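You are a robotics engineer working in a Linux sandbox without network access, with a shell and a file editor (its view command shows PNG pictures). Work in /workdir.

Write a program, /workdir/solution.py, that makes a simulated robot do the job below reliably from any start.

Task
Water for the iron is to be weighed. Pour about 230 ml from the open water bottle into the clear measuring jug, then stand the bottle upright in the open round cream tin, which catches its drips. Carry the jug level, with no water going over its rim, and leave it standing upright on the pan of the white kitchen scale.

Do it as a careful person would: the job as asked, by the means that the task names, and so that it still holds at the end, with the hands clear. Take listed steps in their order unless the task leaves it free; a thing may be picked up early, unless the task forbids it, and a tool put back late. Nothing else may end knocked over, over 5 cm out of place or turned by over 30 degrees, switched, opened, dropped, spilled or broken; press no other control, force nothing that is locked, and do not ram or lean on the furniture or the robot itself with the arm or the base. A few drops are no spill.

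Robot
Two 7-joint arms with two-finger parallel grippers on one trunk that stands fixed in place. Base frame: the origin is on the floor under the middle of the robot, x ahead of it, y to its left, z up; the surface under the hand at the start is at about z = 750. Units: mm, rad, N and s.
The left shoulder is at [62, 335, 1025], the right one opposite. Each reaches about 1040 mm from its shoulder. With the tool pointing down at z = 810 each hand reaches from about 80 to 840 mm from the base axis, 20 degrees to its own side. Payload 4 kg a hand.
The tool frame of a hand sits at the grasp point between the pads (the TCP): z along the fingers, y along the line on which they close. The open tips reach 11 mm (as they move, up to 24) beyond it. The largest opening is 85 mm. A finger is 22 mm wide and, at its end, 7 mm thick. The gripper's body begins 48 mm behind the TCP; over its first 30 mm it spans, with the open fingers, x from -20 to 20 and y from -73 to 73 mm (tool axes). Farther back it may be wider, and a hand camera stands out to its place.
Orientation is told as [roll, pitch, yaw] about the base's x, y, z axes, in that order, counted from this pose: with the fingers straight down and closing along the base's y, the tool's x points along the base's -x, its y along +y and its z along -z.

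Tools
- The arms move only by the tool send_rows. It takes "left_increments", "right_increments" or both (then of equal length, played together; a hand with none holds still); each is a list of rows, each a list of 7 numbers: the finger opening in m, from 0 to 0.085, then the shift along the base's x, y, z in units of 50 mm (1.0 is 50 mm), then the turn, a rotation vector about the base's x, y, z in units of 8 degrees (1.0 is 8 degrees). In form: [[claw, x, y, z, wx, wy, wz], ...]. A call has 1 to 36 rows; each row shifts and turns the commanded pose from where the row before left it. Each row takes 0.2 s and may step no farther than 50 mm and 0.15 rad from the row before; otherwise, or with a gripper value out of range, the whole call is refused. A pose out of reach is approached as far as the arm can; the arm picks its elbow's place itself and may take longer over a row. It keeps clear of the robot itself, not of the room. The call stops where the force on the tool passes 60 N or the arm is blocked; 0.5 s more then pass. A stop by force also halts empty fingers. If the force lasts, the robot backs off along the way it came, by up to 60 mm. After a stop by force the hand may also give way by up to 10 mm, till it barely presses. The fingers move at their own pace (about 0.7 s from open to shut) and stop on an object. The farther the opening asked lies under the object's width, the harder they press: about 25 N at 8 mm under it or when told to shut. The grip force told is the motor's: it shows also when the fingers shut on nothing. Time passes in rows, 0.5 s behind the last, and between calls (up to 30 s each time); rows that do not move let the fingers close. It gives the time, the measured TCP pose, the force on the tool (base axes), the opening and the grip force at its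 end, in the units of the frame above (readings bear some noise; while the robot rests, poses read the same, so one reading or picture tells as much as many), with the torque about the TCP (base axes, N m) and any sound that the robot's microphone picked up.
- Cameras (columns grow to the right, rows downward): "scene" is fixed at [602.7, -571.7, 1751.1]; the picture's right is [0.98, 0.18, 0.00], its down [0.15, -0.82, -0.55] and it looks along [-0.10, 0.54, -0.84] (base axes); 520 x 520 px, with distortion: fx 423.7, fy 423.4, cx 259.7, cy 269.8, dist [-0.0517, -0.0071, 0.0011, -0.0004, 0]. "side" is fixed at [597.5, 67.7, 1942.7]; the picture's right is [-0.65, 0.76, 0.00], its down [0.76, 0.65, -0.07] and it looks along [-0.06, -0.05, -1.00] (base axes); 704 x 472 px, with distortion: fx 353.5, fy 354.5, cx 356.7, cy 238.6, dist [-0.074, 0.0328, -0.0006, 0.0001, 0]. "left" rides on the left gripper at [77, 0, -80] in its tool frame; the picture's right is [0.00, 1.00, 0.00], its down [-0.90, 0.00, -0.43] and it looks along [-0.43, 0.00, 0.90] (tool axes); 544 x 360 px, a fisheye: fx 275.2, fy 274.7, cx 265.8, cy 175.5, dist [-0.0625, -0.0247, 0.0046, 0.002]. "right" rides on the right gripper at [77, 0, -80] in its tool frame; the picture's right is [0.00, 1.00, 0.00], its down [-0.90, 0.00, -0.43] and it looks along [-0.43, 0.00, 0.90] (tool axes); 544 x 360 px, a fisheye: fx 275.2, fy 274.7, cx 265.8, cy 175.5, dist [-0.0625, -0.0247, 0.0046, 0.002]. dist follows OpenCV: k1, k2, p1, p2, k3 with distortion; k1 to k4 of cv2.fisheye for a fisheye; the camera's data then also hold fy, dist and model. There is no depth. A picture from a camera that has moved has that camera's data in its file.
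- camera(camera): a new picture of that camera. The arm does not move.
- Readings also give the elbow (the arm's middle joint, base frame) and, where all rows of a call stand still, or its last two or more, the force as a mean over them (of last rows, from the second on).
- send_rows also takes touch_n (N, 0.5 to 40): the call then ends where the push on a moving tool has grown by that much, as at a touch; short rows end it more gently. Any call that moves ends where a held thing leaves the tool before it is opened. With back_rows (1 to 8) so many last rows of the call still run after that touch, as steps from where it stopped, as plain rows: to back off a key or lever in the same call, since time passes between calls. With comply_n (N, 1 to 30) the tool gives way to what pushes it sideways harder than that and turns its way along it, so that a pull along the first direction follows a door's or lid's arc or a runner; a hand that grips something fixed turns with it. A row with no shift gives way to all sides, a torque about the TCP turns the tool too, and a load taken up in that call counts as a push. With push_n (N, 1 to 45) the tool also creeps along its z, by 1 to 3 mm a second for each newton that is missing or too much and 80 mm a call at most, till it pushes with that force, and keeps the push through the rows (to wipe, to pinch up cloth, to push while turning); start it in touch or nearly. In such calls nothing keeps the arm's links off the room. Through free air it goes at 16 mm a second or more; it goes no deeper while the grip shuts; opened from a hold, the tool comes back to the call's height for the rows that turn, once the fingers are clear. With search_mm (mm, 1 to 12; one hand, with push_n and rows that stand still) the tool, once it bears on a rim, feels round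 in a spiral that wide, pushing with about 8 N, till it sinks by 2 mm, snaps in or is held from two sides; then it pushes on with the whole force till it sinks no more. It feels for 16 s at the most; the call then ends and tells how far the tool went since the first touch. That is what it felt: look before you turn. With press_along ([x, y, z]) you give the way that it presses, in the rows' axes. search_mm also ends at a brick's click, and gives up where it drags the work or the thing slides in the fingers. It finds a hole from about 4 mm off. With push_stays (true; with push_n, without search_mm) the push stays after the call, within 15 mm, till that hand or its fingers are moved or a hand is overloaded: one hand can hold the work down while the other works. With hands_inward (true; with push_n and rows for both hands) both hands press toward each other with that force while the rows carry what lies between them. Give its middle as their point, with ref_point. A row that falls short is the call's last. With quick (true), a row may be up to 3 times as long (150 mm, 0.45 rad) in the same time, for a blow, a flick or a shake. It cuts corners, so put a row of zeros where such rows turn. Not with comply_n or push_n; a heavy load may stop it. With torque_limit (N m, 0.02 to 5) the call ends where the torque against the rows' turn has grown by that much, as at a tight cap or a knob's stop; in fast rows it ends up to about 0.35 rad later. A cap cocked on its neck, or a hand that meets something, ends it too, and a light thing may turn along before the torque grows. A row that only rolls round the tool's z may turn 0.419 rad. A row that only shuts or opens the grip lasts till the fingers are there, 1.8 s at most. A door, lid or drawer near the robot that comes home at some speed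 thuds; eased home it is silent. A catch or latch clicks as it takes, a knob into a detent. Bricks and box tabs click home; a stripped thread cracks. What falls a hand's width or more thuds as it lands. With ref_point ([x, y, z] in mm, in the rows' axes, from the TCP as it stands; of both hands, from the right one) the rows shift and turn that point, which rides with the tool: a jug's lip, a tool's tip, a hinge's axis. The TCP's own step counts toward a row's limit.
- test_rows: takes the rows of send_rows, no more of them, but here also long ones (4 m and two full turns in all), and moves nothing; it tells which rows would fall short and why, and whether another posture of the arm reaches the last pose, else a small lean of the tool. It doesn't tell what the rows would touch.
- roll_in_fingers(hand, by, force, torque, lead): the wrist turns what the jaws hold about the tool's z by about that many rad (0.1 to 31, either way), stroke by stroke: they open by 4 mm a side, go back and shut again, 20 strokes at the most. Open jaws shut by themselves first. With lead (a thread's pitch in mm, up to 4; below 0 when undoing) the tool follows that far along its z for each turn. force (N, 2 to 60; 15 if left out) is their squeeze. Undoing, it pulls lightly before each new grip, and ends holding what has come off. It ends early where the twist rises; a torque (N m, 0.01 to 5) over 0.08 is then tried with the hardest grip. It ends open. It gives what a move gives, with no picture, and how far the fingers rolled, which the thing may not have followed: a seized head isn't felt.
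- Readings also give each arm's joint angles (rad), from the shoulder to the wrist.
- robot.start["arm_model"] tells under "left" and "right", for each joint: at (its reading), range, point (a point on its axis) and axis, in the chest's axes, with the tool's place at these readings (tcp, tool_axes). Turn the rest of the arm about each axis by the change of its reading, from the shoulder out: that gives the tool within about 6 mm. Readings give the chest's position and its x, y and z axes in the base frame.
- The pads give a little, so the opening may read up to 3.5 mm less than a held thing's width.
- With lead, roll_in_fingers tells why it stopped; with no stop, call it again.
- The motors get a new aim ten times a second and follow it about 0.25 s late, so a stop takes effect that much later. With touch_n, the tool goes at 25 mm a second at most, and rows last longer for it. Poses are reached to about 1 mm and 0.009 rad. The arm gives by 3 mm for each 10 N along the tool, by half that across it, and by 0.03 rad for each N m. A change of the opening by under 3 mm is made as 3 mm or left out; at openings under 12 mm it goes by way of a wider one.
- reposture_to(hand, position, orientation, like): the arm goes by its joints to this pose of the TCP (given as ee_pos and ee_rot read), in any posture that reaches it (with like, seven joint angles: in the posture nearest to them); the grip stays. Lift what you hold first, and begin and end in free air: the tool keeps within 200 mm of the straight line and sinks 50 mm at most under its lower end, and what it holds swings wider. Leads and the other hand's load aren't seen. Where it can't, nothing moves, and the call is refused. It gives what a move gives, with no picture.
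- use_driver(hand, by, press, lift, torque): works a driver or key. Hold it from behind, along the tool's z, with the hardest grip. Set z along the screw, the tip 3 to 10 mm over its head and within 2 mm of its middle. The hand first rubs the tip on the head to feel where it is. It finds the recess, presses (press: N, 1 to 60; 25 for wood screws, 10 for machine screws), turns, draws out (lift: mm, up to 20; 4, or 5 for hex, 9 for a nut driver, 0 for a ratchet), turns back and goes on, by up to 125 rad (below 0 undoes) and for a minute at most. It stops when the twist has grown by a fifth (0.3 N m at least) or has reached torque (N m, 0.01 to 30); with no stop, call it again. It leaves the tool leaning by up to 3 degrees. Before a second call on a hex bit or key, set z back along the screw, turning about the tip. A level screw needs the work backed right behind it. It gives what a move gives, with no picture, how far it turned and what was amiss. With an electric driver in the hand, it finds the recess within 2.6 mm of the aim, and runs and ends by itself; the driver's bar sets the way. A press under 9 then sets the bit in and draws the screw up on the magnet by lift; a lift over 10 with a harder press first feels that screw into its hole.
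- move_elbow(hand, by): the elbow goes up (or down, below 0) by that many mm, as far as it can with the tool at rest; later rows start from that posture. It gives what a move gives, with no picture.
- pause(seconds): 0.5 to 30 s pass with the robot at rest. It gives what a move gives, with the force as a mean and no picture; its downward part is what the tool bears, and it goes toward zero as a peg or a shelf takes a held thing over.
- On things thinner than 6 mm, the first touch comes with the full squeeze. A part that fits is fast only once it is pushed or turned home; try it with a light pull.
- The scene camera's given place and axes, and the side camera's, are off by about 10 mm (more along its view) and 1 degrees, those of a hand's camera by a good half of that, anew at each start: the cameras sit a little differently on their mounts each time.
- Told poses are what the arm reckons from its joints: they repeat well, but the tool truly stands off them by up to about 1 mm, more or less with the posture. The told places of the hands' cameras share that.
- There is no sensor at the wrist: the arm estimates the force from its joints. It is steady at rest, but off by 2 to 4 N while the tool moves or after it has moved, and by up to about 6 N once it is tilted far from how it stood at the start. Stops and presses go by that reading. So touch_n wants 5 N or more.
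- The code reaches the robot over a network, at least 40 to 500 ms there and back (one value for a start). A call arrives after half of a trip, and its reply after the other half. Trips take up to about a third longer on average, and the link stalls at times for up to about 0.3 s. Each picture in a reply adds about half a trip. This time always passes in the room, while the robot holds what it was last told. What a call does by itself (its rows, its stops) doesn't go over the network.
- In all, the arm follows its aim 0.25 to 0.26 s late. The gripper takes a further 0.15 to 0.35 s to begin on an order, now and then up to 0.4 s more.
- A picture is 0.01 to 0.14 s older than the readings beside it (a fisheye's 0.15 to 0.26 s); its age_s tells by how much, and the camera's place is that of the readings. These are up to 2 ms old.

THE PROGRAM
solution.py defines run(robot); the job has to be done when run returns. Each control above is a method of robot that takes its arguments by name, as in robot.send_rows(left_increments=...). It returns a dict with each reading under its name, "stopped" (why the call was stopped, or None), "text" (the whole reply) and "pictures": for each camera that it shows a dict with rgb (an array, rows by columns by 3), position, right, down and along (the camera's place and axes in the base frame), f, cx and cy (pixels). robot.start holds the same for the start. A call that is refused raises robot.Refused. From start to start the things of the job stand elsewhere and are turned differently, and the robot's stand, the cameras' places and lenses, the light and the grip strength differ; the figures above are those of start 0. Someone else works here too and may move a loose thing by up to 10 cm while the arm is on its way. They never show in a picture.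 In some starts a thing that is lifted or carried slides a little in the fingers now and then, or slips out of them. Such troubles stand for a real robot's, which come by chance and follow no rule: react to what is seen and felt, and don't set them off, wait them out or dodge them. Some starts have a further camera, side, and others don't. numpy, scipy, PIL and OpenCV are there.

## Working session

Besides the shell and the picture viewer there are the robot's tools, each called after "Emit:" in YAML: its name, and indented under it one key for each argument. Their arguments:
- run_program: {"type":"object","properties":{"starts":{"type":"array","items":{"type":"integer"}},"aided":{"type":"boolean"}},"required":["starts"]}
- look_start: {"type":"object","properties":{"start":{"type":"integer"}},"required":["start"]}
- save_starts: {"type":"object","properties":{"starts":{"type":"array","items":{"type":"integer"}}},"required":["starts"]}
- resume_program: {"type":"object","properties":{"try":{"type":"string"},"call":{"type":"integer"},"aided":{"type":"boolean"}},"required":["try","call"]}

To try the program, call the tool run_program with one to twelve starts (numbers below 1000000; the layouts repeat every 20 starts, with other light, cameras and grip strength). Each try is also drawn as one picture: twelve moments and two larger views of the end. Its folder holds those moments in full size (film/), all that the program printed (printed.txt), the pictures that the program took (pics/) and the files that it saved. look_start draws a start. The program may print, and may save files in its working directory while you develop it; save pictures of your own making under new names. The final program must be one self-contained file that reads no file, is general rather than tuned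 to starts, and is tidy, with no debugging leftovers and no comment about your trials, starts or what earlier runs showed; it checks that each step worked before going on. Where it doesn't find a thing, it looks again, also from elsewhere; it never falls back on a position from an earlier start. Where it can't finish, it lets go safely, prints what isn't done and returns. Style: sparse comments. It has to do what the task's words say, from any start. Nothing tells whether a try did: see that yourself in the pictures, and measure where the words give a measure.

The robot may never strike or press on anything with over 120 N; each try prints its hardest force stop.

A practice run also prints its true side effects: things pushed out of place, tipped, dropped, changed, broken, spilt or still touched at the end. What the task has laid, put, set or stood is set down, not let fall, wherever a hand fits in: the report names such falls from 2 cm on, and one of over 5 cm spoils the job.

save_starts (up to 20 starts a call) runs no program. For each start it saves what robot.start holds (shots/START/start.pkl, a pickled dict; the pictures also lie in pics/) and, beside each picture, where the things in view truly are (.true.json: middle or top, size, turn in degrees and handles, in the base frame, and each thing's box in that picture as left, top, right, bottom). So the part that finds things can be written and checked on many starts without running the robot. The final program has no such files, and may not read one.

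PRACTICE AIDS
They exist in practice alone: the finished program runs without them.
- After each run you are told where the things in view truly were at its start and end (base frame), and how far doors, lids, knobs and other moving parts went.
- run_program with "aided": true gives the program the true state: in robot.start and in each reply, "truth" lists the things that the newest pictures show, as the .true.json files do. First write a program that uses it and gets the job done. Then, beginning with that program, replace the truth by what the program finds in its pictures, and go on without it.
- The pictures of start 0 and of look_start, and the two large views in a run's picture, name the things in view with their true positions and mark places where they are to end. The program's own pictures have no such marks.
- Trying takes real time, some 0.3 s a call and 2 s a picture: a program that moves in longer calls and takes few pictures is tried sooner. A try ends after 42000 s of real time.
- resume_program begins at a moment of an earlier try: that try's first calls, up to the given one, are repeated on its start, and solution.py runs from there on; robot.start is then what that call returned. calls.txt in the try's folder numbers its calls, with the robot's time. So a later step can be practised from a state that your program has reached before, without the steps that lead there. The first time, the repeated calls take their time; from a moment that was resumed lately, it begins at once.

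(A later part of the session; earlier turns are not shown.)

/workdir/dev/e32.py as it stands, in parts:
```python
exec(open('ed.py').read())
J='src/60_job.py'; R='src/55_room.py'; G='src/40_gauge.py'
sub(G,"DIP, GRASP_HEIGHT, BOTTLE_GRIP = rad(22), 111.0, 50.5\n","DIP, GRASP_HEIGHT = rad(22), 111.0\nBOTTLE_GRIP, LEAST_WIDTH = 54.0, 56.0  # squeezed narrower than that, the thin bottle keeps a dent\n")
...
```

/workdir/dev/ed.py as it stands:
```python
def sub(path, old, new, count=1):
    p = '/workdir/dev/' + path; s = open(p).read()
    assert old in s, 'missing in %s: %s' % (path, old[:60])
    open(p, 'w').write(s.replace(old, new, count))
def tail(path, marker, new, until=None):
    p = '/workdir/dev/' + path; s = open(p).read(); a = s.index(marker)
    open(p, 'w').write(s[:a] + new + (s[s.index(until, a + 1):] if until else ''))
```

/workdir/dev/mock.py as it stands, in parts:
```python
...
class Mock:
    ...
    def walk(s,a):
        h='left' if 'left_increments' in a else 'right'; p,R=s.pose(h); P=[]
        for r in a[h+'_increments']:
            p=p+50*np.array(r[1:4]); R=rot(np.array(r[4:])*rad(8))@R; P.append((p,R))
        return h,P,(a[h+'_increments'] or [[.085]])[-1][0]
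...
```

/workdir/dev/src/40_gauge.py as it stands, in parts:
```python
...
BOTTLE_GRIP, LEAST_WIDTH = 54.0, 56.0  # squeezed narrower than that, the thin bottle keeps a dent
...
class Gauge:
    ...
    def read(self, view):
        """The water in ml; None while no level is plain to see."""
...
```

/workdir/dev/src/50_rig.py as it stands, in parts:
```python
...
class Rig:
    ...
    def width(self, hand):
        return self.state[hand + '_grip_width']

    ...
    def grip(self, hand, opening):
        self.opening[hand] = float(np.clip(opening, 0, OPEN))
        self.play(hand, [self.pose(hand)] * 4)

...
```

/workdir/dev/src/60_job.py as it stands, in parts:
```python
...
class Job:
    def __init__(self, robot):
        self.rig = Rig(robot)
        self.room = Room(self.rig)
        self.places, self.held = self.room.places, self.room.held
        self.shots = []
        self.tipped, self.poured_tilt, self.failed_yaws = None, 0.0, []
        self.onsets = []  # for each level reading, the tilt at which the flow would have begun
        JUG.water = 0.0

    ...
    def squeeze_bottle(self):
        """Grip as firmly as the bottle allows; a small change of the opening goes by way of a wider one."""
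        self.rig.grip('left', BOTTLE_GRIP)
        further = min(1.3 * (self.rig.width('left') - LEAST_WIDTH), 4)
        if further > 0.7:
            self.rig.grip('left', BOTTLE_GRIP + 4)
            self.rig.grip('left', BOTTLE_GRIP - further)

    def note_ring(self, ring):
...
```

View /workdir/v/a.png

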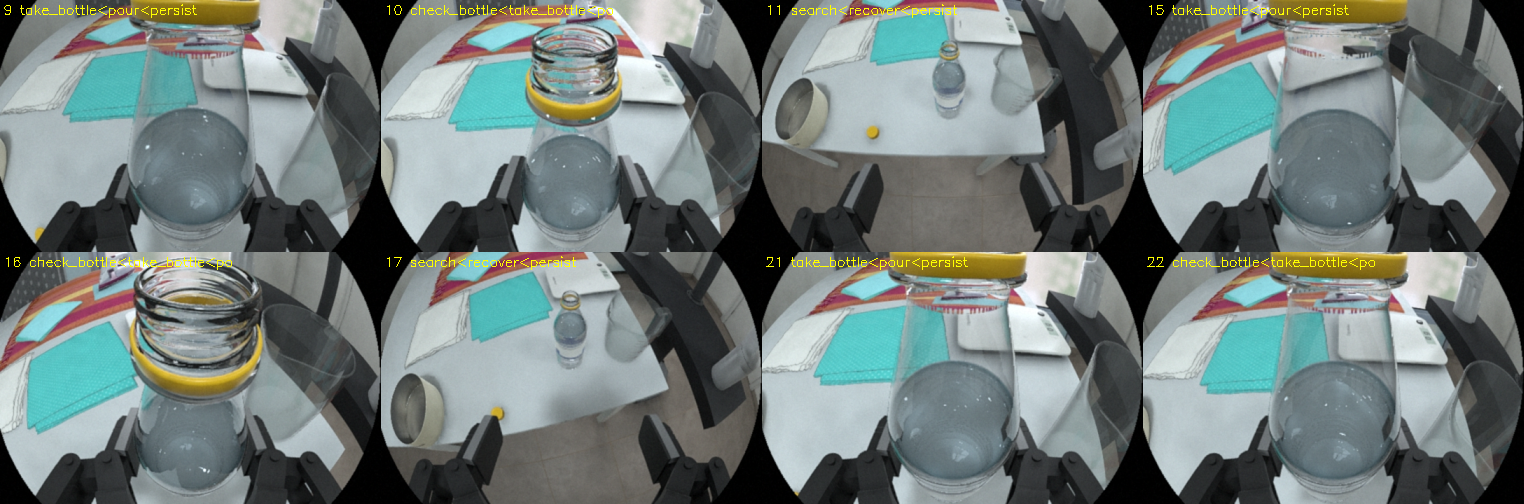

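```bash
cd /workdir/dev; cat > /tmp/e.py <<'EOF'
exec(open('ed.py').read())
sub('src/60_job.py','''        further = min(1.3 * (self.rig.width('left') - LEAST_WIDTH), 4)
        if further > 0.7:
            self.rig.grip('left', BOTTLE_GRIP + 4)
            self.rig.grip('left', BOTTLE_GRIP - further)
''','''        self.squeeze = np.clip(1.3 * (self.rig.width('left') - LEAST_WIDTH), min(self.squeeze, 1.6), 4)
        if self.squeeze > 0.7:
            self.rig.grip('left', BOTTLE_GRIP + 4)
            self.rig.grip('left', BOTTLE_GRIP - self.squeeze)
''')
sub('src/60_job.py','''        self.shots = []
''','''        self.shots, self.squeeze = [], 0.0
''')
EOF
python3 /tmp/e.py; ls src; cat src/30_*.py src/40_*.py
```

```text
10_geo.py
20_view.py
30_things.py
40_gauge.py
50_rig.py
55_room.py
60_job.py

# The things: their shapes, and finding them in pictures

JUG_HEIGHT, JUG_RIM, JUG_BASE, JUG_WALL, JUG_FLOOR = 145.0, 60.0, 48.5, 2.2, 3.5
TIN_HEIGHT, TIN_RADIUS, TIN_FLOOR = 85.0, 98.0, 4.0
BOTTLE_HEIGHT, BOTTLE_RADIUS, RING_HEIGHT, RING_RADIUS = 213.0, 32.0, 200.0, 15.4
SCALE_HEIGHT, SCALE_HALF_SIZE = 18.0, (110.0, 85.0)
PAN_OFFSET, BUTTON = 18.0, np.array([-86.0, -55.0, 19.0])
WORKSPACE = (190, 1130, -380, 420)


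def jug_radius(height):
    return JUG_BASE + (JUG_RIM - JUG_BASE) * height / JUG_HEIGHT


def arc(radius, z, n, start=0.0, end=2 * np.pi, centre=(0, 0)):
    """A curve is an array of rows [point, tangent]."""
    a = start + (np.arange(n) + 0.5) / n * (end - start)
    return np.hstack([radius * heading(a) + at(centre, z), heading(a + np.pi / 2)])


def line(a, b, n):
    a, b = np.array(a, float), np.array(b, float)
    u = (np.arange(n)[:, None] + 0.5) / n
    return np.hstack([a + (b - a) * u, np.tile((b - a) / norm(b - a), (n, 1))])


def mirrored(*curves):
    half = np.vstack(curves)
    return np.vstack([half, half * [1, -1, 1, 1, -1, 1]])


def placed(curve, places):
    """A curve put on the table at each of the places [x, y, yaw]."""
    c, s = np.cos(places[:, 2:]), np.sin(places[:, 2:])
    x, y, z, u, v, w = curve.T
    points = np.stack([places[:, :1] + c * x - s * y, places[:, 1:2] + s * x + c * y, TABLE + z + 0 * c], -1)
    return points, np.stack([c * u - s * v, s * u + c * v, w + 0 * c], -1)


def flanks(view, places, heights, radii):
    """The two outlines of an upright cone as the camera sees them."""
    toward = view.place[:2] - places[:, :2]
    slope = (radii[-1] - radii[0]) / (heights[-1] - heights[0])
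    at_camera = radii[0] + slope * (view.place[2] - TABLE - heights[0])
    spread = np.arccos(np.clip(at_camera / norm(toward, axis=1), -1, 1))
    angles = np.arctan2(toward[:, 1], toward[:, 0])[:, None] + spread[:, None] * [-1, 1]
    outward = np.repeat(heading(angles), len(heights), 1)
    points = (places * [1, 1, 0])[:, None] + outward * np.tile(radii, 2)[:, None] \
        + UP * (TABLE + np.tile(heights, 2))[:, None]
    return points, UP + slope * outward


def peaks(score, count, apart):
    top = (score == cv2.dilate(score, np.ones((2 * apart + 1,) * 2))) & (score > 0)
    return sorted(map(tuple, np.argwhere(top)), key=lambda i: -score[i])[:count]


def climb(score, x, steps):
    """The nearest top of a function that rates many rows at once."""
    x, steps = np.array(x, float), np.array(steps, float)
    free = np.flatnonzero(steps)
    pattern = np.zeros((3 ** len(free), len(x)))
    pattern[:, free] = np.stack(np.meshgrid(*[[0, -1, 1]] * len(free)), -1).reshape(-1, len(free))
    for scale in (1, 0.5, 0.25, 0.1):
        for _ in range(8):
            best = score(x + pattern * steps * scale).argmax()
            if best == 0:
                break
            x = x + pattern[best] * steps * scale
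    return x


class Thing:
    """Something that stands on the table at a place [x, y, yaw]."""
    name, enough, turns = '', 0.0, False
    posts = ()  # upright cylinders that enclose it: (offset along the yaw, radius, height)

    def curves(self, view, places, rough):
        raise NotImplementedError

    def rate(self, view, places, rough):
        points, tangents = (np.concatenate(part, 1) for part in zip(*self.curves(view, places, rough)))
        return view.support(points, tangents, view.blur_for(places) if rough else 0.7).mean(1)

    def score(self, views, places, rough=False):
        return sum(self.rate(view, places, rough) for view in views)

    def guesses(self, views, box):
        cells = grid(box, 4.0, 0)
        score = np.array([self.score(views, row, True) for row in cells])
        return [cells[i] for i in peaks(score, 5, 3)]

    def refine(self, views, place):
        steps = np.array([2.0, 2.0, 0.03 * self.turns])
        place = climb(lambda x: self.score(views, x, True), place, steps)
        return climb(lambda x: self.score(views, x), place, steps / 2)

    def shown(self, view, place):
        points = np.concatenate([part[0] for part in self.curves(view, place[None], False)], 1)
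        return float(view.sample(view.clear, points).mean())

    def quality(self, views, place):
        """The evidence for the thing at this place, over the part of it that is in sight."""
        return float(self.score(views, place[None])[0]) / max(sum(self.shown(v, place) for v in views), 0.6)

    def find(self, views, near=None, reach=140):
        box = WORKSPACE if near is None else (near[0] - reach, near[0] + reach, near[1] - reach, near[1] + reach)
        guesses = self.guesses(views, box) + ([] if near is None else [near])
        found = [self.refine(views, guess) for guess in guesses]
        if not found:
            return None
        best = max(found, key=lambda place: self.score(views, place[None])[0])
        likely = len(views) > 2 or near is not None and norm((best - near)[:2]) < 9
        return best if self.quality(views, best) >= self.enough * (0.7 if likely else 1) else None


class Tin(Thing):
    name, enough = 'tin', 0.6
    posts = ((0, TIN_RADIUS, TIN_HEIGHT),)
    rim = arc(TIN_RADIUS - 0.7, TIN_HEIGHT, 72)
    foot = arc(TIN_RADIUS - 1.5, 2.0, 36)

    def curves(self, view, places, rough):
        return [placed(self.rim[::2 if rough else 1], places), placed(self.foot[::2 if rough else 1], places),
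                flanks(view, places, np.linspace(10, 75, 4), np.full(4, TIN_RADIUS - 0.7))]


class Jug(Thing):
    """The place is that of the jug's axis, and the yaw points to its handle."""
    name, enough, turns = 'jug', 0.45, True
    posts = ((0, JUG_RIM, JUG_HEIGHT), (-28, 42, JUG_HEIGHT), (70, 14, 138), (91, 14, 138))
    rim = arc(JUG_RIM - 1, JUG_HEIGHT, 36)
    outline = mirrored(arc(JUG_RIM - 1, JUG_HEIGHT, 26, 0, rad(143)), line((-47.5, 35.5, 145), (-67, 8, 144), 8),
                       line((62, 10, 135), (98, 10, 133), 5), line((98, 10, 125), (96, 10, 35), 6),
                       line((103, -9, 122), (103, 0, 122), 1))
    water = 0.0

    def curves(self, view, places, rough):
        heights = np.linspace(12, 135, 5 if rough else 12)
        sides = flanks(view, places, heights, jug_radius(heights) - 0.8)
        level = JUG_FLOOR + self.water / 7.3 if self.water > 60 else 2.0
        bottom = arc(jug_radius(level) - (JUG_WALL if self.water > 60 else 1), level, 24 if rough else 32)
        return [placed(self.rim if rough else self.outline, places), placed(bottom, places), sides]

    def refine(self, views, place):
        place = climb(lambda x: self.score(views, x, True), place, [2, 2, 0])
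        turned = np.array([[place[0], place[1], yaw] for yaw in rad(np.arange(0, 360, 2.0))])
        return climb(lambda x: self.score(views, x), turned[self.score(views, turned).argmax()], [1, 1, 0.02])


class Scale(Thing):
    """The yaw points away from the display."""
    name, enough, turns = 'scale', 0.7, True
    posts = ((-45, 108, SCALE_HEIGHT + 3), (45, 108, SCALE_HEIGHT + 3))
    outline = mirrored(line((-92, 85, 17), (92, 85, 17), 14), line((110, 0, 17), (110, 67, 17), 5),
                       line((-110, 0, 17), (-110, 67, 17), 5), arc(18, 17, 2, 0, np.pi / 2, (92, 67)),
                       arc(18, 17, 2, np.pi / 2, np.pi, (-92, 67)), line((-97, 0, 18), (-97, 29, 18), 4),
                       line((-75, 0, 18), (-75, 29, 18), 4), line((-97, 29, 18), (-75, 29, 18), 3))
    outline = np.vstack([outline, arc(8.5, 20, 12, centre=BUTTON)])

    def curves(self, view, places, rough):
        return [placed(self.outline, places)]

    def guesses(self, views, box):
        cells = grid(np.add(box, [-100, 100, -100, 100]), 2.5, TABLE + BUTTON[2])
        dark = 0
        for view in views:
            grey = view.sample(view.log.mean(2), cells)
            around = cv2.morphologyEx(grey, cv2.MORPH_CLOSE, cv2.getStructuringElement(cv2.MORPH_ELLIPSE, (11, 11)))
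            dark = dark + cv2.GaussianBlur(around - grey, (0, 0), 2) * view.sample(view.clear, cells)
        yaws = rad(np.arange(0, 360, 1.5))
        found = []
        for i in peaks(dark, 80, 3):
            places = cells[i] - BUTTON[0] * heading(yaws) - BUTTON[1] * heading(yaws + np.pi / 2)
            places[:, 2] = yaws
            score = self.score(views, places, True)
            found.append((score.max(), places[score.argmax()]))
        return [place for _, place in sorted(found, key=lambda f: -f[0])[:4]]


def yellowness(view, blur):
    key = ('yellow', blur)
    if key not in view.fields:
        r, g, b = np.moveaxis(view.log, 2, 0)
        yellow = np.clip((g - b - np.maximum(g - r, 0) - 0.5 * np.maximum(r - g - 0.25, 0) - 0.15) / 0.6, 0, 1)
        view.fields[key] = cv2.GaussianBlur(yellow, (0, 0), blur)
    return view.fields[key]


def ring_contrast(view, centres, axis, blur):
    """How much yellower the neck ring is than its surroundings, were it at these centres."""
    sight = view.place - centres
    front = sight - np.outer(sight @ axis, axis)
    distance = norm(front, axis=1)
    front /= distance[:, None]
    edge = np.arccos(np.minimum(RING_RADIUS / distance, 0.3))[:, None]
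    gap = np.clip(norm(sight, axis=1) * 1.6 * blur / view.focal[0], 0.6, 4.0)[:, None]

    def yellow(angles, radius, rise):
        angles = angles[..., None]
        outward = np.cos(angles) * front[:, None] + np.sin(angles) * np.cross(axis, front)[:, None]
        points = centres[:, None] + outward * radius[..., None] + axis * rise[..., None]
        return view.sample(yellowness(view, blur), points).mean(1)

    inside, wall = np.minimum(gap, 2.5), np.full_like(gap, RING_RADIUS)
    near, ends = edge * np.linspace(-0.9, 0.9, 13), edge * [-1, 1]
    lower = yellow(near, wall, inside - 2.5) - yellow(near, wall + 0.5 * gap, -gap - 2.5)
    sides = yellow(ends, wall - np.minimum(gap, 1.2), 0 * gap) - yellow(ends, wall + gap, 0 * gap)
    return 0.65 * lower + 0.35 * sides


class Bottle(Thing):
    name, enough = 'bottle', 0.36
    posts = ((0, BOTTLE_RADIUS, 150), (0, 24, 180), (0, 17, BOTTLE_HEIGHT))

    def curves(self, view, places, rough):
        shoulder = np.linspace(140, 185, 4)
        return [flanks(view, places, np.linspace(20, 115, 6), np.full(6, BOTTLE_RADIUS - 0.7)),
                flanks(view, places, shoulder, np.interp(shoulder, [140, 185], [28.5, 14.5])),
                placed(arc(RING_RADIUS, RING_HEIGHT, 8), places)]

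    def rate(self, view, places, rough):
        centres = places * [1, 1, 0] + UP * (TABLE + RING_HEIGHT)
        blur = view.blur_for(places) if rough else 0.7
        return ring_contrast(view, centres, UP, blur) + 0.5 * super().rate(view, places, rough)


JUG, BOTTLE, TIN, SCALE = Jug(), Bottle(), Tin(), Scale()


# The bottle in the hand, and the water in the jug

DIP, GRASP_HEIGHT = rad(22), 111.0
BOTTLE_GRIP, LEAST_WIDTH = 54.0, 56.0  # squeezed narrower than that, the thin bottle keeps a dent
HELD_AXIS = sideways(0, DIP).T @ UP
HELD_RING = (RING_HEIGHT - GRASP_HEIGHT) * HELD_AXIS
RING_OFFSET = np.array([0.0, 0.0, 8.0])  # the pads' middle lies beyond the TCP


def ring_in_hand(view, pose):
    """The held bottle's neck ring in tool axes; None if it isn't wholly seen."""
    p, R = pose
    frame = np.array([HELD_AXIS, [0, 1, 0], np.cross(HELD_AXIS, [0, 1, 0])])
    offsets = np.stack(np.meshgrid(np.arange(-36, 10, 2), np.arange(-10, 11, 2), np.arange(-20, 25, 2)), -1)

    def contrast(rings, blur):
        return ring_contrast(view, p + rings @ R.T, R @ HELD_AXIS, blur)

    rings = HELD_RING + offsets.reshape(-1, 3) @ frame
    ring = climb(lambda x: contrast(x, 4.5), rings[contrast(rings, 4.5).argmax()], [1, 1, 1])
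    ring = climb(lambda x: contrast(x, 1.8), ring, [0.5, 0.5, 0.5])
    return ring if contrast(ring[None], 1.8)[0] > 0.3 and view.project(p + R @ ring)[1] > 5 else None


class Gauge:
    """Reads the water in the jug from a low view: its wall is unrolled, and the level is a line across it."""
    heights = np.arange(-8, 75, 0.5)

    def __init__(self, view, place, is_empty):
        self.place = climb(lambda x: self.outline(view, x), place, [1, 1, 0])
        if norm(self.place - place) > 12:
            raise Trouble('the jug has been moved', JUG)
        toward = bearing(view.place - at(self.place, 0))
        angles = toward + rad(np.r_[np.linspace(-54, 54, 48), np.linspace(114, 246, 48)])
        radii = jug_radius(self.heights) - JUG_WALL
        self.wall = at(self.place, TABLE) + radii[:, None, None] * heading(angles) + self.heights[:, None, None] * UP
        self.check(view, True)
        self.dark = 0
        self.empty = view.sample(view.log, self.wall) if is_empty else 0

    @staticmethod
    def outline(view, places, blur=1.0):
        toward = view.place - places
        facing = np.c_[places[:, :2], np.arctan2(toward[:, 1], toward[:, 0])]
        heights = np.linspace(10, 110, 12)
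        parts = [placed(arc(JUG_BASE - 1, 2.0, 16, -1.2, 1.2), facing),
                 flanks(view, places, heights, jug_radius(heights) - 0.8)]
        return view.support(*(np.concatenate(part, 1) for part in zip(*parts)), blur).mean(1)

    def check(self, view, thoroughly=False):
        """Make sure that the jug's outline is still there and, if thoroughly, not plainer somewhere else."""
        least = 0.3
        if thoroughly:
            cells = grid(np.repeat(self.place[:2], 2) + [-110, 110, -110, 110], 2.5, 0)
            rough = np.array([self.outline(view, row, 1.8) for row in cells])
            rivals = [climb(lambda x: self.outline(view, x), cells[i], [1, 1, 0]) for i in peaks(rough, 3, 3)]
            least = max(least, 0.8 * self.outline(view, np.array([self.place, *rivals])).max())
        if self.outline(view, self.place[None])[0] < least:
            raise Trouble('the jug is not under the bottle', JUG)

    def steps(self, view):
        """How the blue and the brightness change going up the wall, on its near and its far side."""
        change = view.sample(view.log, self.wall) - self.empty
        kernel = np.array([-1, -2, -3, -3, -2, 0, 2, 3, 3, 2, 1])[:, None] / 11
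        blue, bright = (np.tanh(cv2.blur(cv2.filter2D(a, -1, kernel), (5, 1)) / size)
                        for a, size in ((change[..., 2] - change[..., 0], 0.04), (change.mean(2), 0.08)))
        return np.split(blue, 2, 1) + np.split(bright, 2, 1)

    def top(self, profile, around):
        """The middle of a profile's peak near a height."""
        close = np.abs(self.heights - around) <= 4
        weights = np.maximum(profile[close] - 0.6 * profile[close].max(), 1e-9)
        return np.average(self.heights[close], weights=weights)

    def read(self, view):
        """The water in ml; None while no level is plain to see."""
        self.check(view)
        near_blue, far_blue, near_bright, far_bright = self.steps(view)
        near, far = near_blue.mean(1), 0.5 * (np.abs(far_bright) - far_blue).mean(1)
        self.dark = self.dark - near_bright.mean(1)
        floor = self.top(self.dark, self.heights[np.where(self.heights < 9, self.dark, -np.inf).argmax()])
        both = np.where(self.heights > floor + 4, near + far, -np.inf)
        if both.max() < 0.6:
            return None
        level = self.heights[both.argmax()]
        depth = (self.top(near, level) + self.top(far, level)) / 2 - floor
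        return np.pi * (jug_radius(JUG_FLOOR + depth / 2) - JUG_WALL) ** 2 * depth / 1000
```

```bash
cd /workdir/dev; cat src/5*.py; cat build.sh
```

```text
# Robot

class Rig:
    """The robot's calls in terms of poses (TCP place, tool axes), with its newest readings."""

    def __init__(self, robot):
        self.robot = robot
        self.state = dict(robot.start)
        self.arms = {hand: Arm(robot.start, hand) for hand in ('left', 'right')}
        self.opening = {'left': OPEN, 'right': OPEN}
        self.mounts = {}

    def call(self, control, **arguments):
        reply = getattr(self.robot, control)(**arguments)
        self.state.update(reply)
        return reply

    def pose(self, hand):
        R = Rotation.from_euler('xyz', self.state[hand + '_ee_rot']).as_matrix() @ POINT_DOWN
        return np.array(self.state[hand + '_ee_pos'], float), R

    def width(self, hand):
        return self.state[hand + '_grip_width']

    def holds(self, hand):
        return self.width(hand) > 1.5 and self.state[hand + '_grip_force'] > 4

    def look(self, camera):
        return View(self.call('camera', camera=camera)['pictures'][camera], self.mounts.get(camera))

    def wait(self, seconds):
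        self.call('pause', seconds=float(max(seconds, 0.5)))

    def rows(self, hand, poses):
        rows, (p, R) = [], self.pose(hand)
        for q, S in poses:
            row = np.r_[self.opening[hand] / 1000, (q - p) / 50, rotvec(S @ R.T) / rad(8)]
            rows.append([float(v) for v in row])
            p, R = q, S
        return rows

    def is_at(self, hand, pose, mm=5.0):
        return alike(self.pose(hand), pose, mm)

    def reaches(self, hand, poses):
        """Whether the arm can run through these poses from where it stands."""
        try:
            reply = self.robot.test_rows(**{hand + '_increments': self.rows(hand, poses)})
        except self.robot.Refused:
            return False
        return 'every row is in reach' in reply['text']

    def play(self, hand, poses, **options):
        """Run through the poses; returns why the arm stopped early, if it did."""
        rows = self.rows(hand, poses)
        for i in range(0, len(rows), 36):
            stopped = self.call('send_rows', **{hand + '_increments': rows[i:i + 36]}, **options)['stopped']
            if stopped:
                return stopped
        return None

    def through(self, hand, corners, step=40.0, turn=0.13, ease=False):
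        legs = zip([self.pose(hand)] + corners, corners)
        self.follow(hand, [pose for a, b in legs for pose in between(a, b, step, turn, ease)])

    def follow(self, hand, poses):
        stopped = self.play(hand, poses)
        if stopped or not self.is_at(hand, poses[-1], 8):
            raise Trouble(f'the {hand} hand stopped short ({stopped or "out of reach"})')

    def shift(self, hand, by, step=30.0, ease=False):
        p, R = self.pose(hand)
        self.through(hand, [(p + by, R)], step, ease=ease)

    def back_off(self, hand, distance):
        self.through(hand, [backed(self.pose(hand), distance)], 25, ease=True)

    def lower(self, hand, height):
        """Let a held thing down until it stands, which should be with the TCP at `height`."""
        for _ in range(8):
            p, R = self.pose(hand)
            levels = [*np.arange(p[2] - 5, height + 12, -5), *np.arange(min(p[2] - 2, height + 12), height - 7, -2)]
            stopped = self.play(hand, [(at(p, z), R) for z in levels], touch_n=5.5)
            reached = self.pose(hand)[0][2]
            if not stopped or reached < height + 3 or p[2] - reached < 3:
                break
        if stopped:
            self.play(hand, [(at(p, reached - 1), R), (at(p, reached - 2), R)])
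        return reached - height

    def grip(self, hand, opening):
        self.opening[hand] = float(np.clip(opening, 0, OPEN))
        self.play(hand, [self.pose(hand)] * 4)

    def reposture(self, hand, pose):
        q = self.arms[hand].posture(pose, np.array(self.state[hand + '_joint angles']))
        if q is None:
            return False
        angles = Rotation.from_matrix(pose[1] @ POINT_DOWN).as_euler('xyz')
        try:
            self.call('reposture_to', hand=hand, position=pose[0].tolist(), orientation=angles.tolist(),
                      like=q.tolist())
        except self.robot.Refused:
            return False
        return self.is_at(hand, pose)

    def travel(self, hand, pose):
        """Bring an empty hand to a pose; both ends have to be high over the table."""
        if self.reaches(hand, [pose]):
            self.play(hand, between(self.pose(hand), pose, 40, 0.13))
        return self.is_at(hand, pose) or self.reposture(hand, pose)


# Keeping clear of things

REST = {'left': (np.array([520.0, 380, 1150]), downward(rad(90), rad(-30))),
        'right': (np.array([430.0, -230, 1130]), downward(rad(130), rad(8)))}


def hand_balls(opening):
    """Balls [x, y, z, radius] in tool axes that enclose a hand, its camera and its wrist."""
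    w = opening / 2
    half = [(0, w + 6, 8, 12), (0, w + 6, -10, 12), (0, w + 6, -28, 12), (0, w + 12, -48, 22), (0, w + 12, -70, 22),
            (-45, 14, -100, 15), (-45, 14, -120, 15), (60, 20, -165, 28)]
    middle = [(85, 0, -92, 22), (0, 0, -110, 42)] + [(0, 0, z, 48) for z in (-160, -210, -260, -310)]
    return np.vstack([half, np.multiply(half, [1, -1, 1, 1]), middle])


def posed(balls, poses):
    return np.vstack([np.c_[p + balls[:, :3] @ R.T, balls[:, 3]] for p, R in poses])


def gap_between(balls, others):
    return (norm(balls[:, None, :3] - others[:, :3], axis=-1) - balls[:, 3:] - others[:, 3]).min()


class Room:
    """Where the things are, and moves that keep clear of them."""

    def __init__(self, rig):
        self.rig = rig
        self.places, self.chosen = {}, []
        self.floor = {JUG: 0.0, BOTTLE: 0.0, TIN: 0.0, SCALE: 0.0}
        self.held = {'left': None, 'right': None}
        self.load = {'left': np.empty((0, 4)), 'right': np.empty((0, 4))}

    def balls(self, hand, poses):
        return posed(np.vstack([hand_balls(self.rig.opening[hand]), self.load[hand]]), poses)

    def gap(self, hand, poses, ignore=(), other_hand=True):
        """The least distance of a hand and its load from everything else."""
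        balls = self.balls(hand, poses)
        x, y, z, r = balls.T
        gaps = [z - r - TABLE - 12, np.hypot(np.maximum(x - 165, 0), np.maximum(z - 900, 0)) - r]
        for thing, place in self.places.items():
            if thing not in ignore and thing not in self.held.values():
                for offset, radius, height in thing.posts:
                    centre = place + offset * heading(place[2])
                    aside = np.hypot(x - centre[0], y - centre[1]) - radius
                    above = z - TABLE - self.floor[thing] - height
                    gaps.append(np.hypot(np.maximum(aside, 0), np.maximum(above, 0)) - r)
        gap = np.min(gaps)
        if other_hand:
            other = 'left' if hand == 'right' else 'right'
            gap = min(gap, gap_between(balls, self.balls(other, [self.rig.pose(other)])))
        return gap

    def route(self, hand, goal):
        """The lowest clear way to a pose, as its corners; None if there is none."""
        start = self.rig.pose(hand)
        margin = min(25, self.gap(hand, [start]) - 1, self.gap(hand, [goal]) - 1)
        top = max(start[0][2], goal[0][2])
        ways = [[(at(start[0] + slant * (goal[0] - start[0]), top + rise), start[1]),
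                 (at(goal[0], top + rise), goal[1]), goal] for slant in (0, 0.3) for rise in range(0, 241, 30)]
        ways.sort(key=lambda corners: self.rig.arms[hand].stretch(corners[0]) > ARM_LENGTH)
        for corners in [[goal]] + ways:
            poses = [pose for a, b in zip([start] + corners, corners) for pose in between(a, b, 12, 0.06)]
            if self.gap(hand, poses) >= margin:
                return corners
        return None

    def can_go(self, hand, goal, onward=()):
        corners = self.route(hand, goal)
        return corners is not None and self.rig.reaches(hand, corners + list(onward))

    def choose(self, hand, options, way):
        """The first option whose way (goal, onward poses) the arm can take, if need be from a fresh posture.

        Goals that were chosen before come last, so that a second attempt differs from the first.
        """
        options = sorted(options, key=lambda option: sum(alike(way(option)[0], goal, 15) for goal in self.chosen))
        for fresh in (False, True):
            if fresh and (self.held[hand] or not self.rest(hand)):
                break
            for option in options:
                if self.can_go(hand, *way(option)):
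                    self.chosen.append(way(option)[0])
                    return option
        return None

    def go(self, hand, goal):
        corners = self.route(hand, goal)
        if corners is None:
            raise Trouble(f'the {hand} hand has no clear way')
        pace = (40, 0.13, False) if self.held[hand] is None else (24, 0.09, True)
        self.rig.through(hand, corners, *pace)

    def rest(self, hand):
        """Bring an empty hand high up on its own side, in a roomy posture."""
        p, R = self.rig.pose(hand)
        if p[2] < REST[hand][0][2]:
            self.rig.play(hand, between((p, R), (at(p, REST[hand][0][2]), R), 40, 0.13))
        return self.rig.pose(hand)[0][2] > TABLE + 300 and self.rig.reposture(hand, REST[hand])

    # Looking

    def vantages(self, hand, thing):
        """Clear poses from which the hand's camera sees the thing, the nearest first."""
        p, R = self.rig.pose(hand)
        target = at(self.places[thing], TABLE + 80)
        far = np.clip((norm((target - self.rig.arms[hand].points[1])[:2]) - 600) / 300, 0, 1)
        tilt, distance = rad(30 + 20 * far), 400 + 140 * far
        poses = [viewpoint(target, yaw, side * tilt, distance)
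                 for yaw in rad(np.arange(0, 360, 15)) for side in (1, -1)]
        poses = [pose for pose in poses if pose[0][0] > 260 and self.rig.arms[hand].stretch(pose) < ARM_LENGTH
                 and self.gap(hand, [pose]) > 50]
        return sorted(poses, key=lambda pose: norm(pose[0] - p) + 250 * norm(rotvec(pose[1] @ R.T)))

    def watch(self, hand, thing, seen_from=()):
        """Go where the thing can be seen, away from the places it was seen from."""
        poses = [(p, R) for p, R in self.vantages(hand, thing)
                 if all(norm(p + R @ CAMERA_IN_TOOL - place) > 130 for place in seen_from)]
        pose = self.choose(hand, poses[:10], lambda pose: (pose,)) if poses else None
        if pose is not None:
            self.go(hand, pose)
        return pose is not None

    def spot(self, thing, views, reach=140):
        """The thing's place in these views; its yaw is changed only where the views clearly ask for it."""
        views = [view.lowered(self.floor[thing]) for view in views]
        place = thing.find(views, self.places[thing], reach)
        if place is None:
            return None
        unturned = climb(lambda x: thing.score(views, x), at(place, self.places[thing][2]), [1, 1, 0])
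        same, turned = thing.score(views, np.array([unturned, place]))
        return unturned if same > 0.8 * turned else place

    def confirm(self, thing, views, within=12):
        """Make sure that new views show the thing about where it was, and refine its place."""
        place = self.spot(thing, views)
        if place is None or norm((place - self.places[thing])[:2]) > within:
            raise Trouble(f'the {thing.name} is not where it was', thing)
        self.places[thing] = at(place, self.places[thing][2])

    def search(self, thing):
        """Find a thing anew, from several sides, with the hands that are free."""
        views = []
        for hand in ('left', 'right') if thing in (BOTTLE, TIN) else ('right', 'left'):
            for _ in range(3):
                if self.held[hand] or not self.watch(hand, thing, [view.place for view in views]):
                    break
                views.append(self.rig.look(hand))
                place = self.spot(thing, views, 200) if len(views) > 1 else None
                if place is not None:
                    self.places[thing] = place
                    return
        raise Trouble(f'the {thing.name} is not to be found standing', thing)
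#!/bin/bash
cd /workdir/dev
if [ "$1" = final ]; then cat src/*.py > ../solution.py; else cat src/*.py devhook.py $1 > ../solution.py; fi
python3 -m py_compile ../solution.py && wc -l ../solution.py
```

```bash
cd /workdir/dev; ./build.sh final; cp ../solution.py final_v3.py; awk 'length>120{print FILENAME": "FNR}' ../solution.py; python3 -m pyflakes ../solution.py 2>&1 | head; grep -n -E 'open\(|pickle|truth|print\(' ../solution.py; python3 - <<'EOF'
import ast,re,collections
src=open('/workdir/solution.py').read()
t=ast.parse(src)
names=collections.Counter(re.findall(r'[A-Za-z_]\w*',src))
print('used once:',[n.name for n in ast.walk(t) if isinstance(n,(ast.FunctionDef,ast.ClassDef)) and names[n.name]<2],[n.id for n in ast.walk(t) if isinstance(n,ast.Name) and isinstance(n.ctx,ast.Store) and names[n.id]<2])
EOF
cat fin.py; export OMP_NUM_THREADS=1; timeout 300 python3 mock.py 0 10 2>&1 | tail -5
```

```text
1371 ../solution.py
python3.13: No module named pyflakes
1335:                print(f'While letting go: {trouble}.')
1369:            print(f'Stopped: {trouble}. Not done: ' + '; '.join(words for words, _ in steps[i:]) + '.')
1371:    print(f'Done, with about {JUG.water:.0f} ml in the jug.')
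used once: [] []
"""fin.py PREFIX...: for final-build runs, the last right picture and its display crop -> v/d.png"""
exec(open('/workdir/dev/tlib.py').read())
import json
ims=[];lab=[]
for pre in sys.argv[1:]:
  for d in sorted(glob.glob(f'/workdir/runs/{pre}*'),key=lambda d:(d.split('_start')[0],int(d.split('start')[-1]))):
    P=sorted(glob.glob(d+'/pics/*_right.png')); C=open(d+'/calls.txt').read().split('\n')
    print(os.path.basename(d),'pics',len(glob.glob(d+'/pics/*.png')),C[-2],'|',open(d+'/printed.txt').read().strip()[:200])
    pic=json.load(open(P[-1][:-4]+'.json')); pic['rgb']=cv2.imread(P[-1])[:,:,::-1]; v=View(pic)
    s=SCALE.find([v],np.array([360,-120,0.]),200)
    if s is None: im=np.zeros((90,200,3),np.uint8)
    else:
        u,w=np.meshgrid(np.arange(40,-40,-.4),np.arange(-68,-104,-.4))
        im=v.sample(v.rgb,at(s,768)+w[...,None]*heading(s[2])+u[...,None]*heading(s[2]+np.pi/2))[:,:,::-1]
    ims.append(np.vstack([np.zeros((18,200,3),np.uint8),cv2.normalize(im.copy(),None,0,255,cv2.NORM_MINMAX),cv2.resize(pic['rgb'][:,:,::-1],(200,132),interpolation=cv2.INTER_AREA)])); lab.append(os.path.basename(d).replace('start',''))
mont(ims,min(6,len(ims)),'/workdir/v/d.png',1.0,lab)
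18 Counter({('ok',): 10})
```

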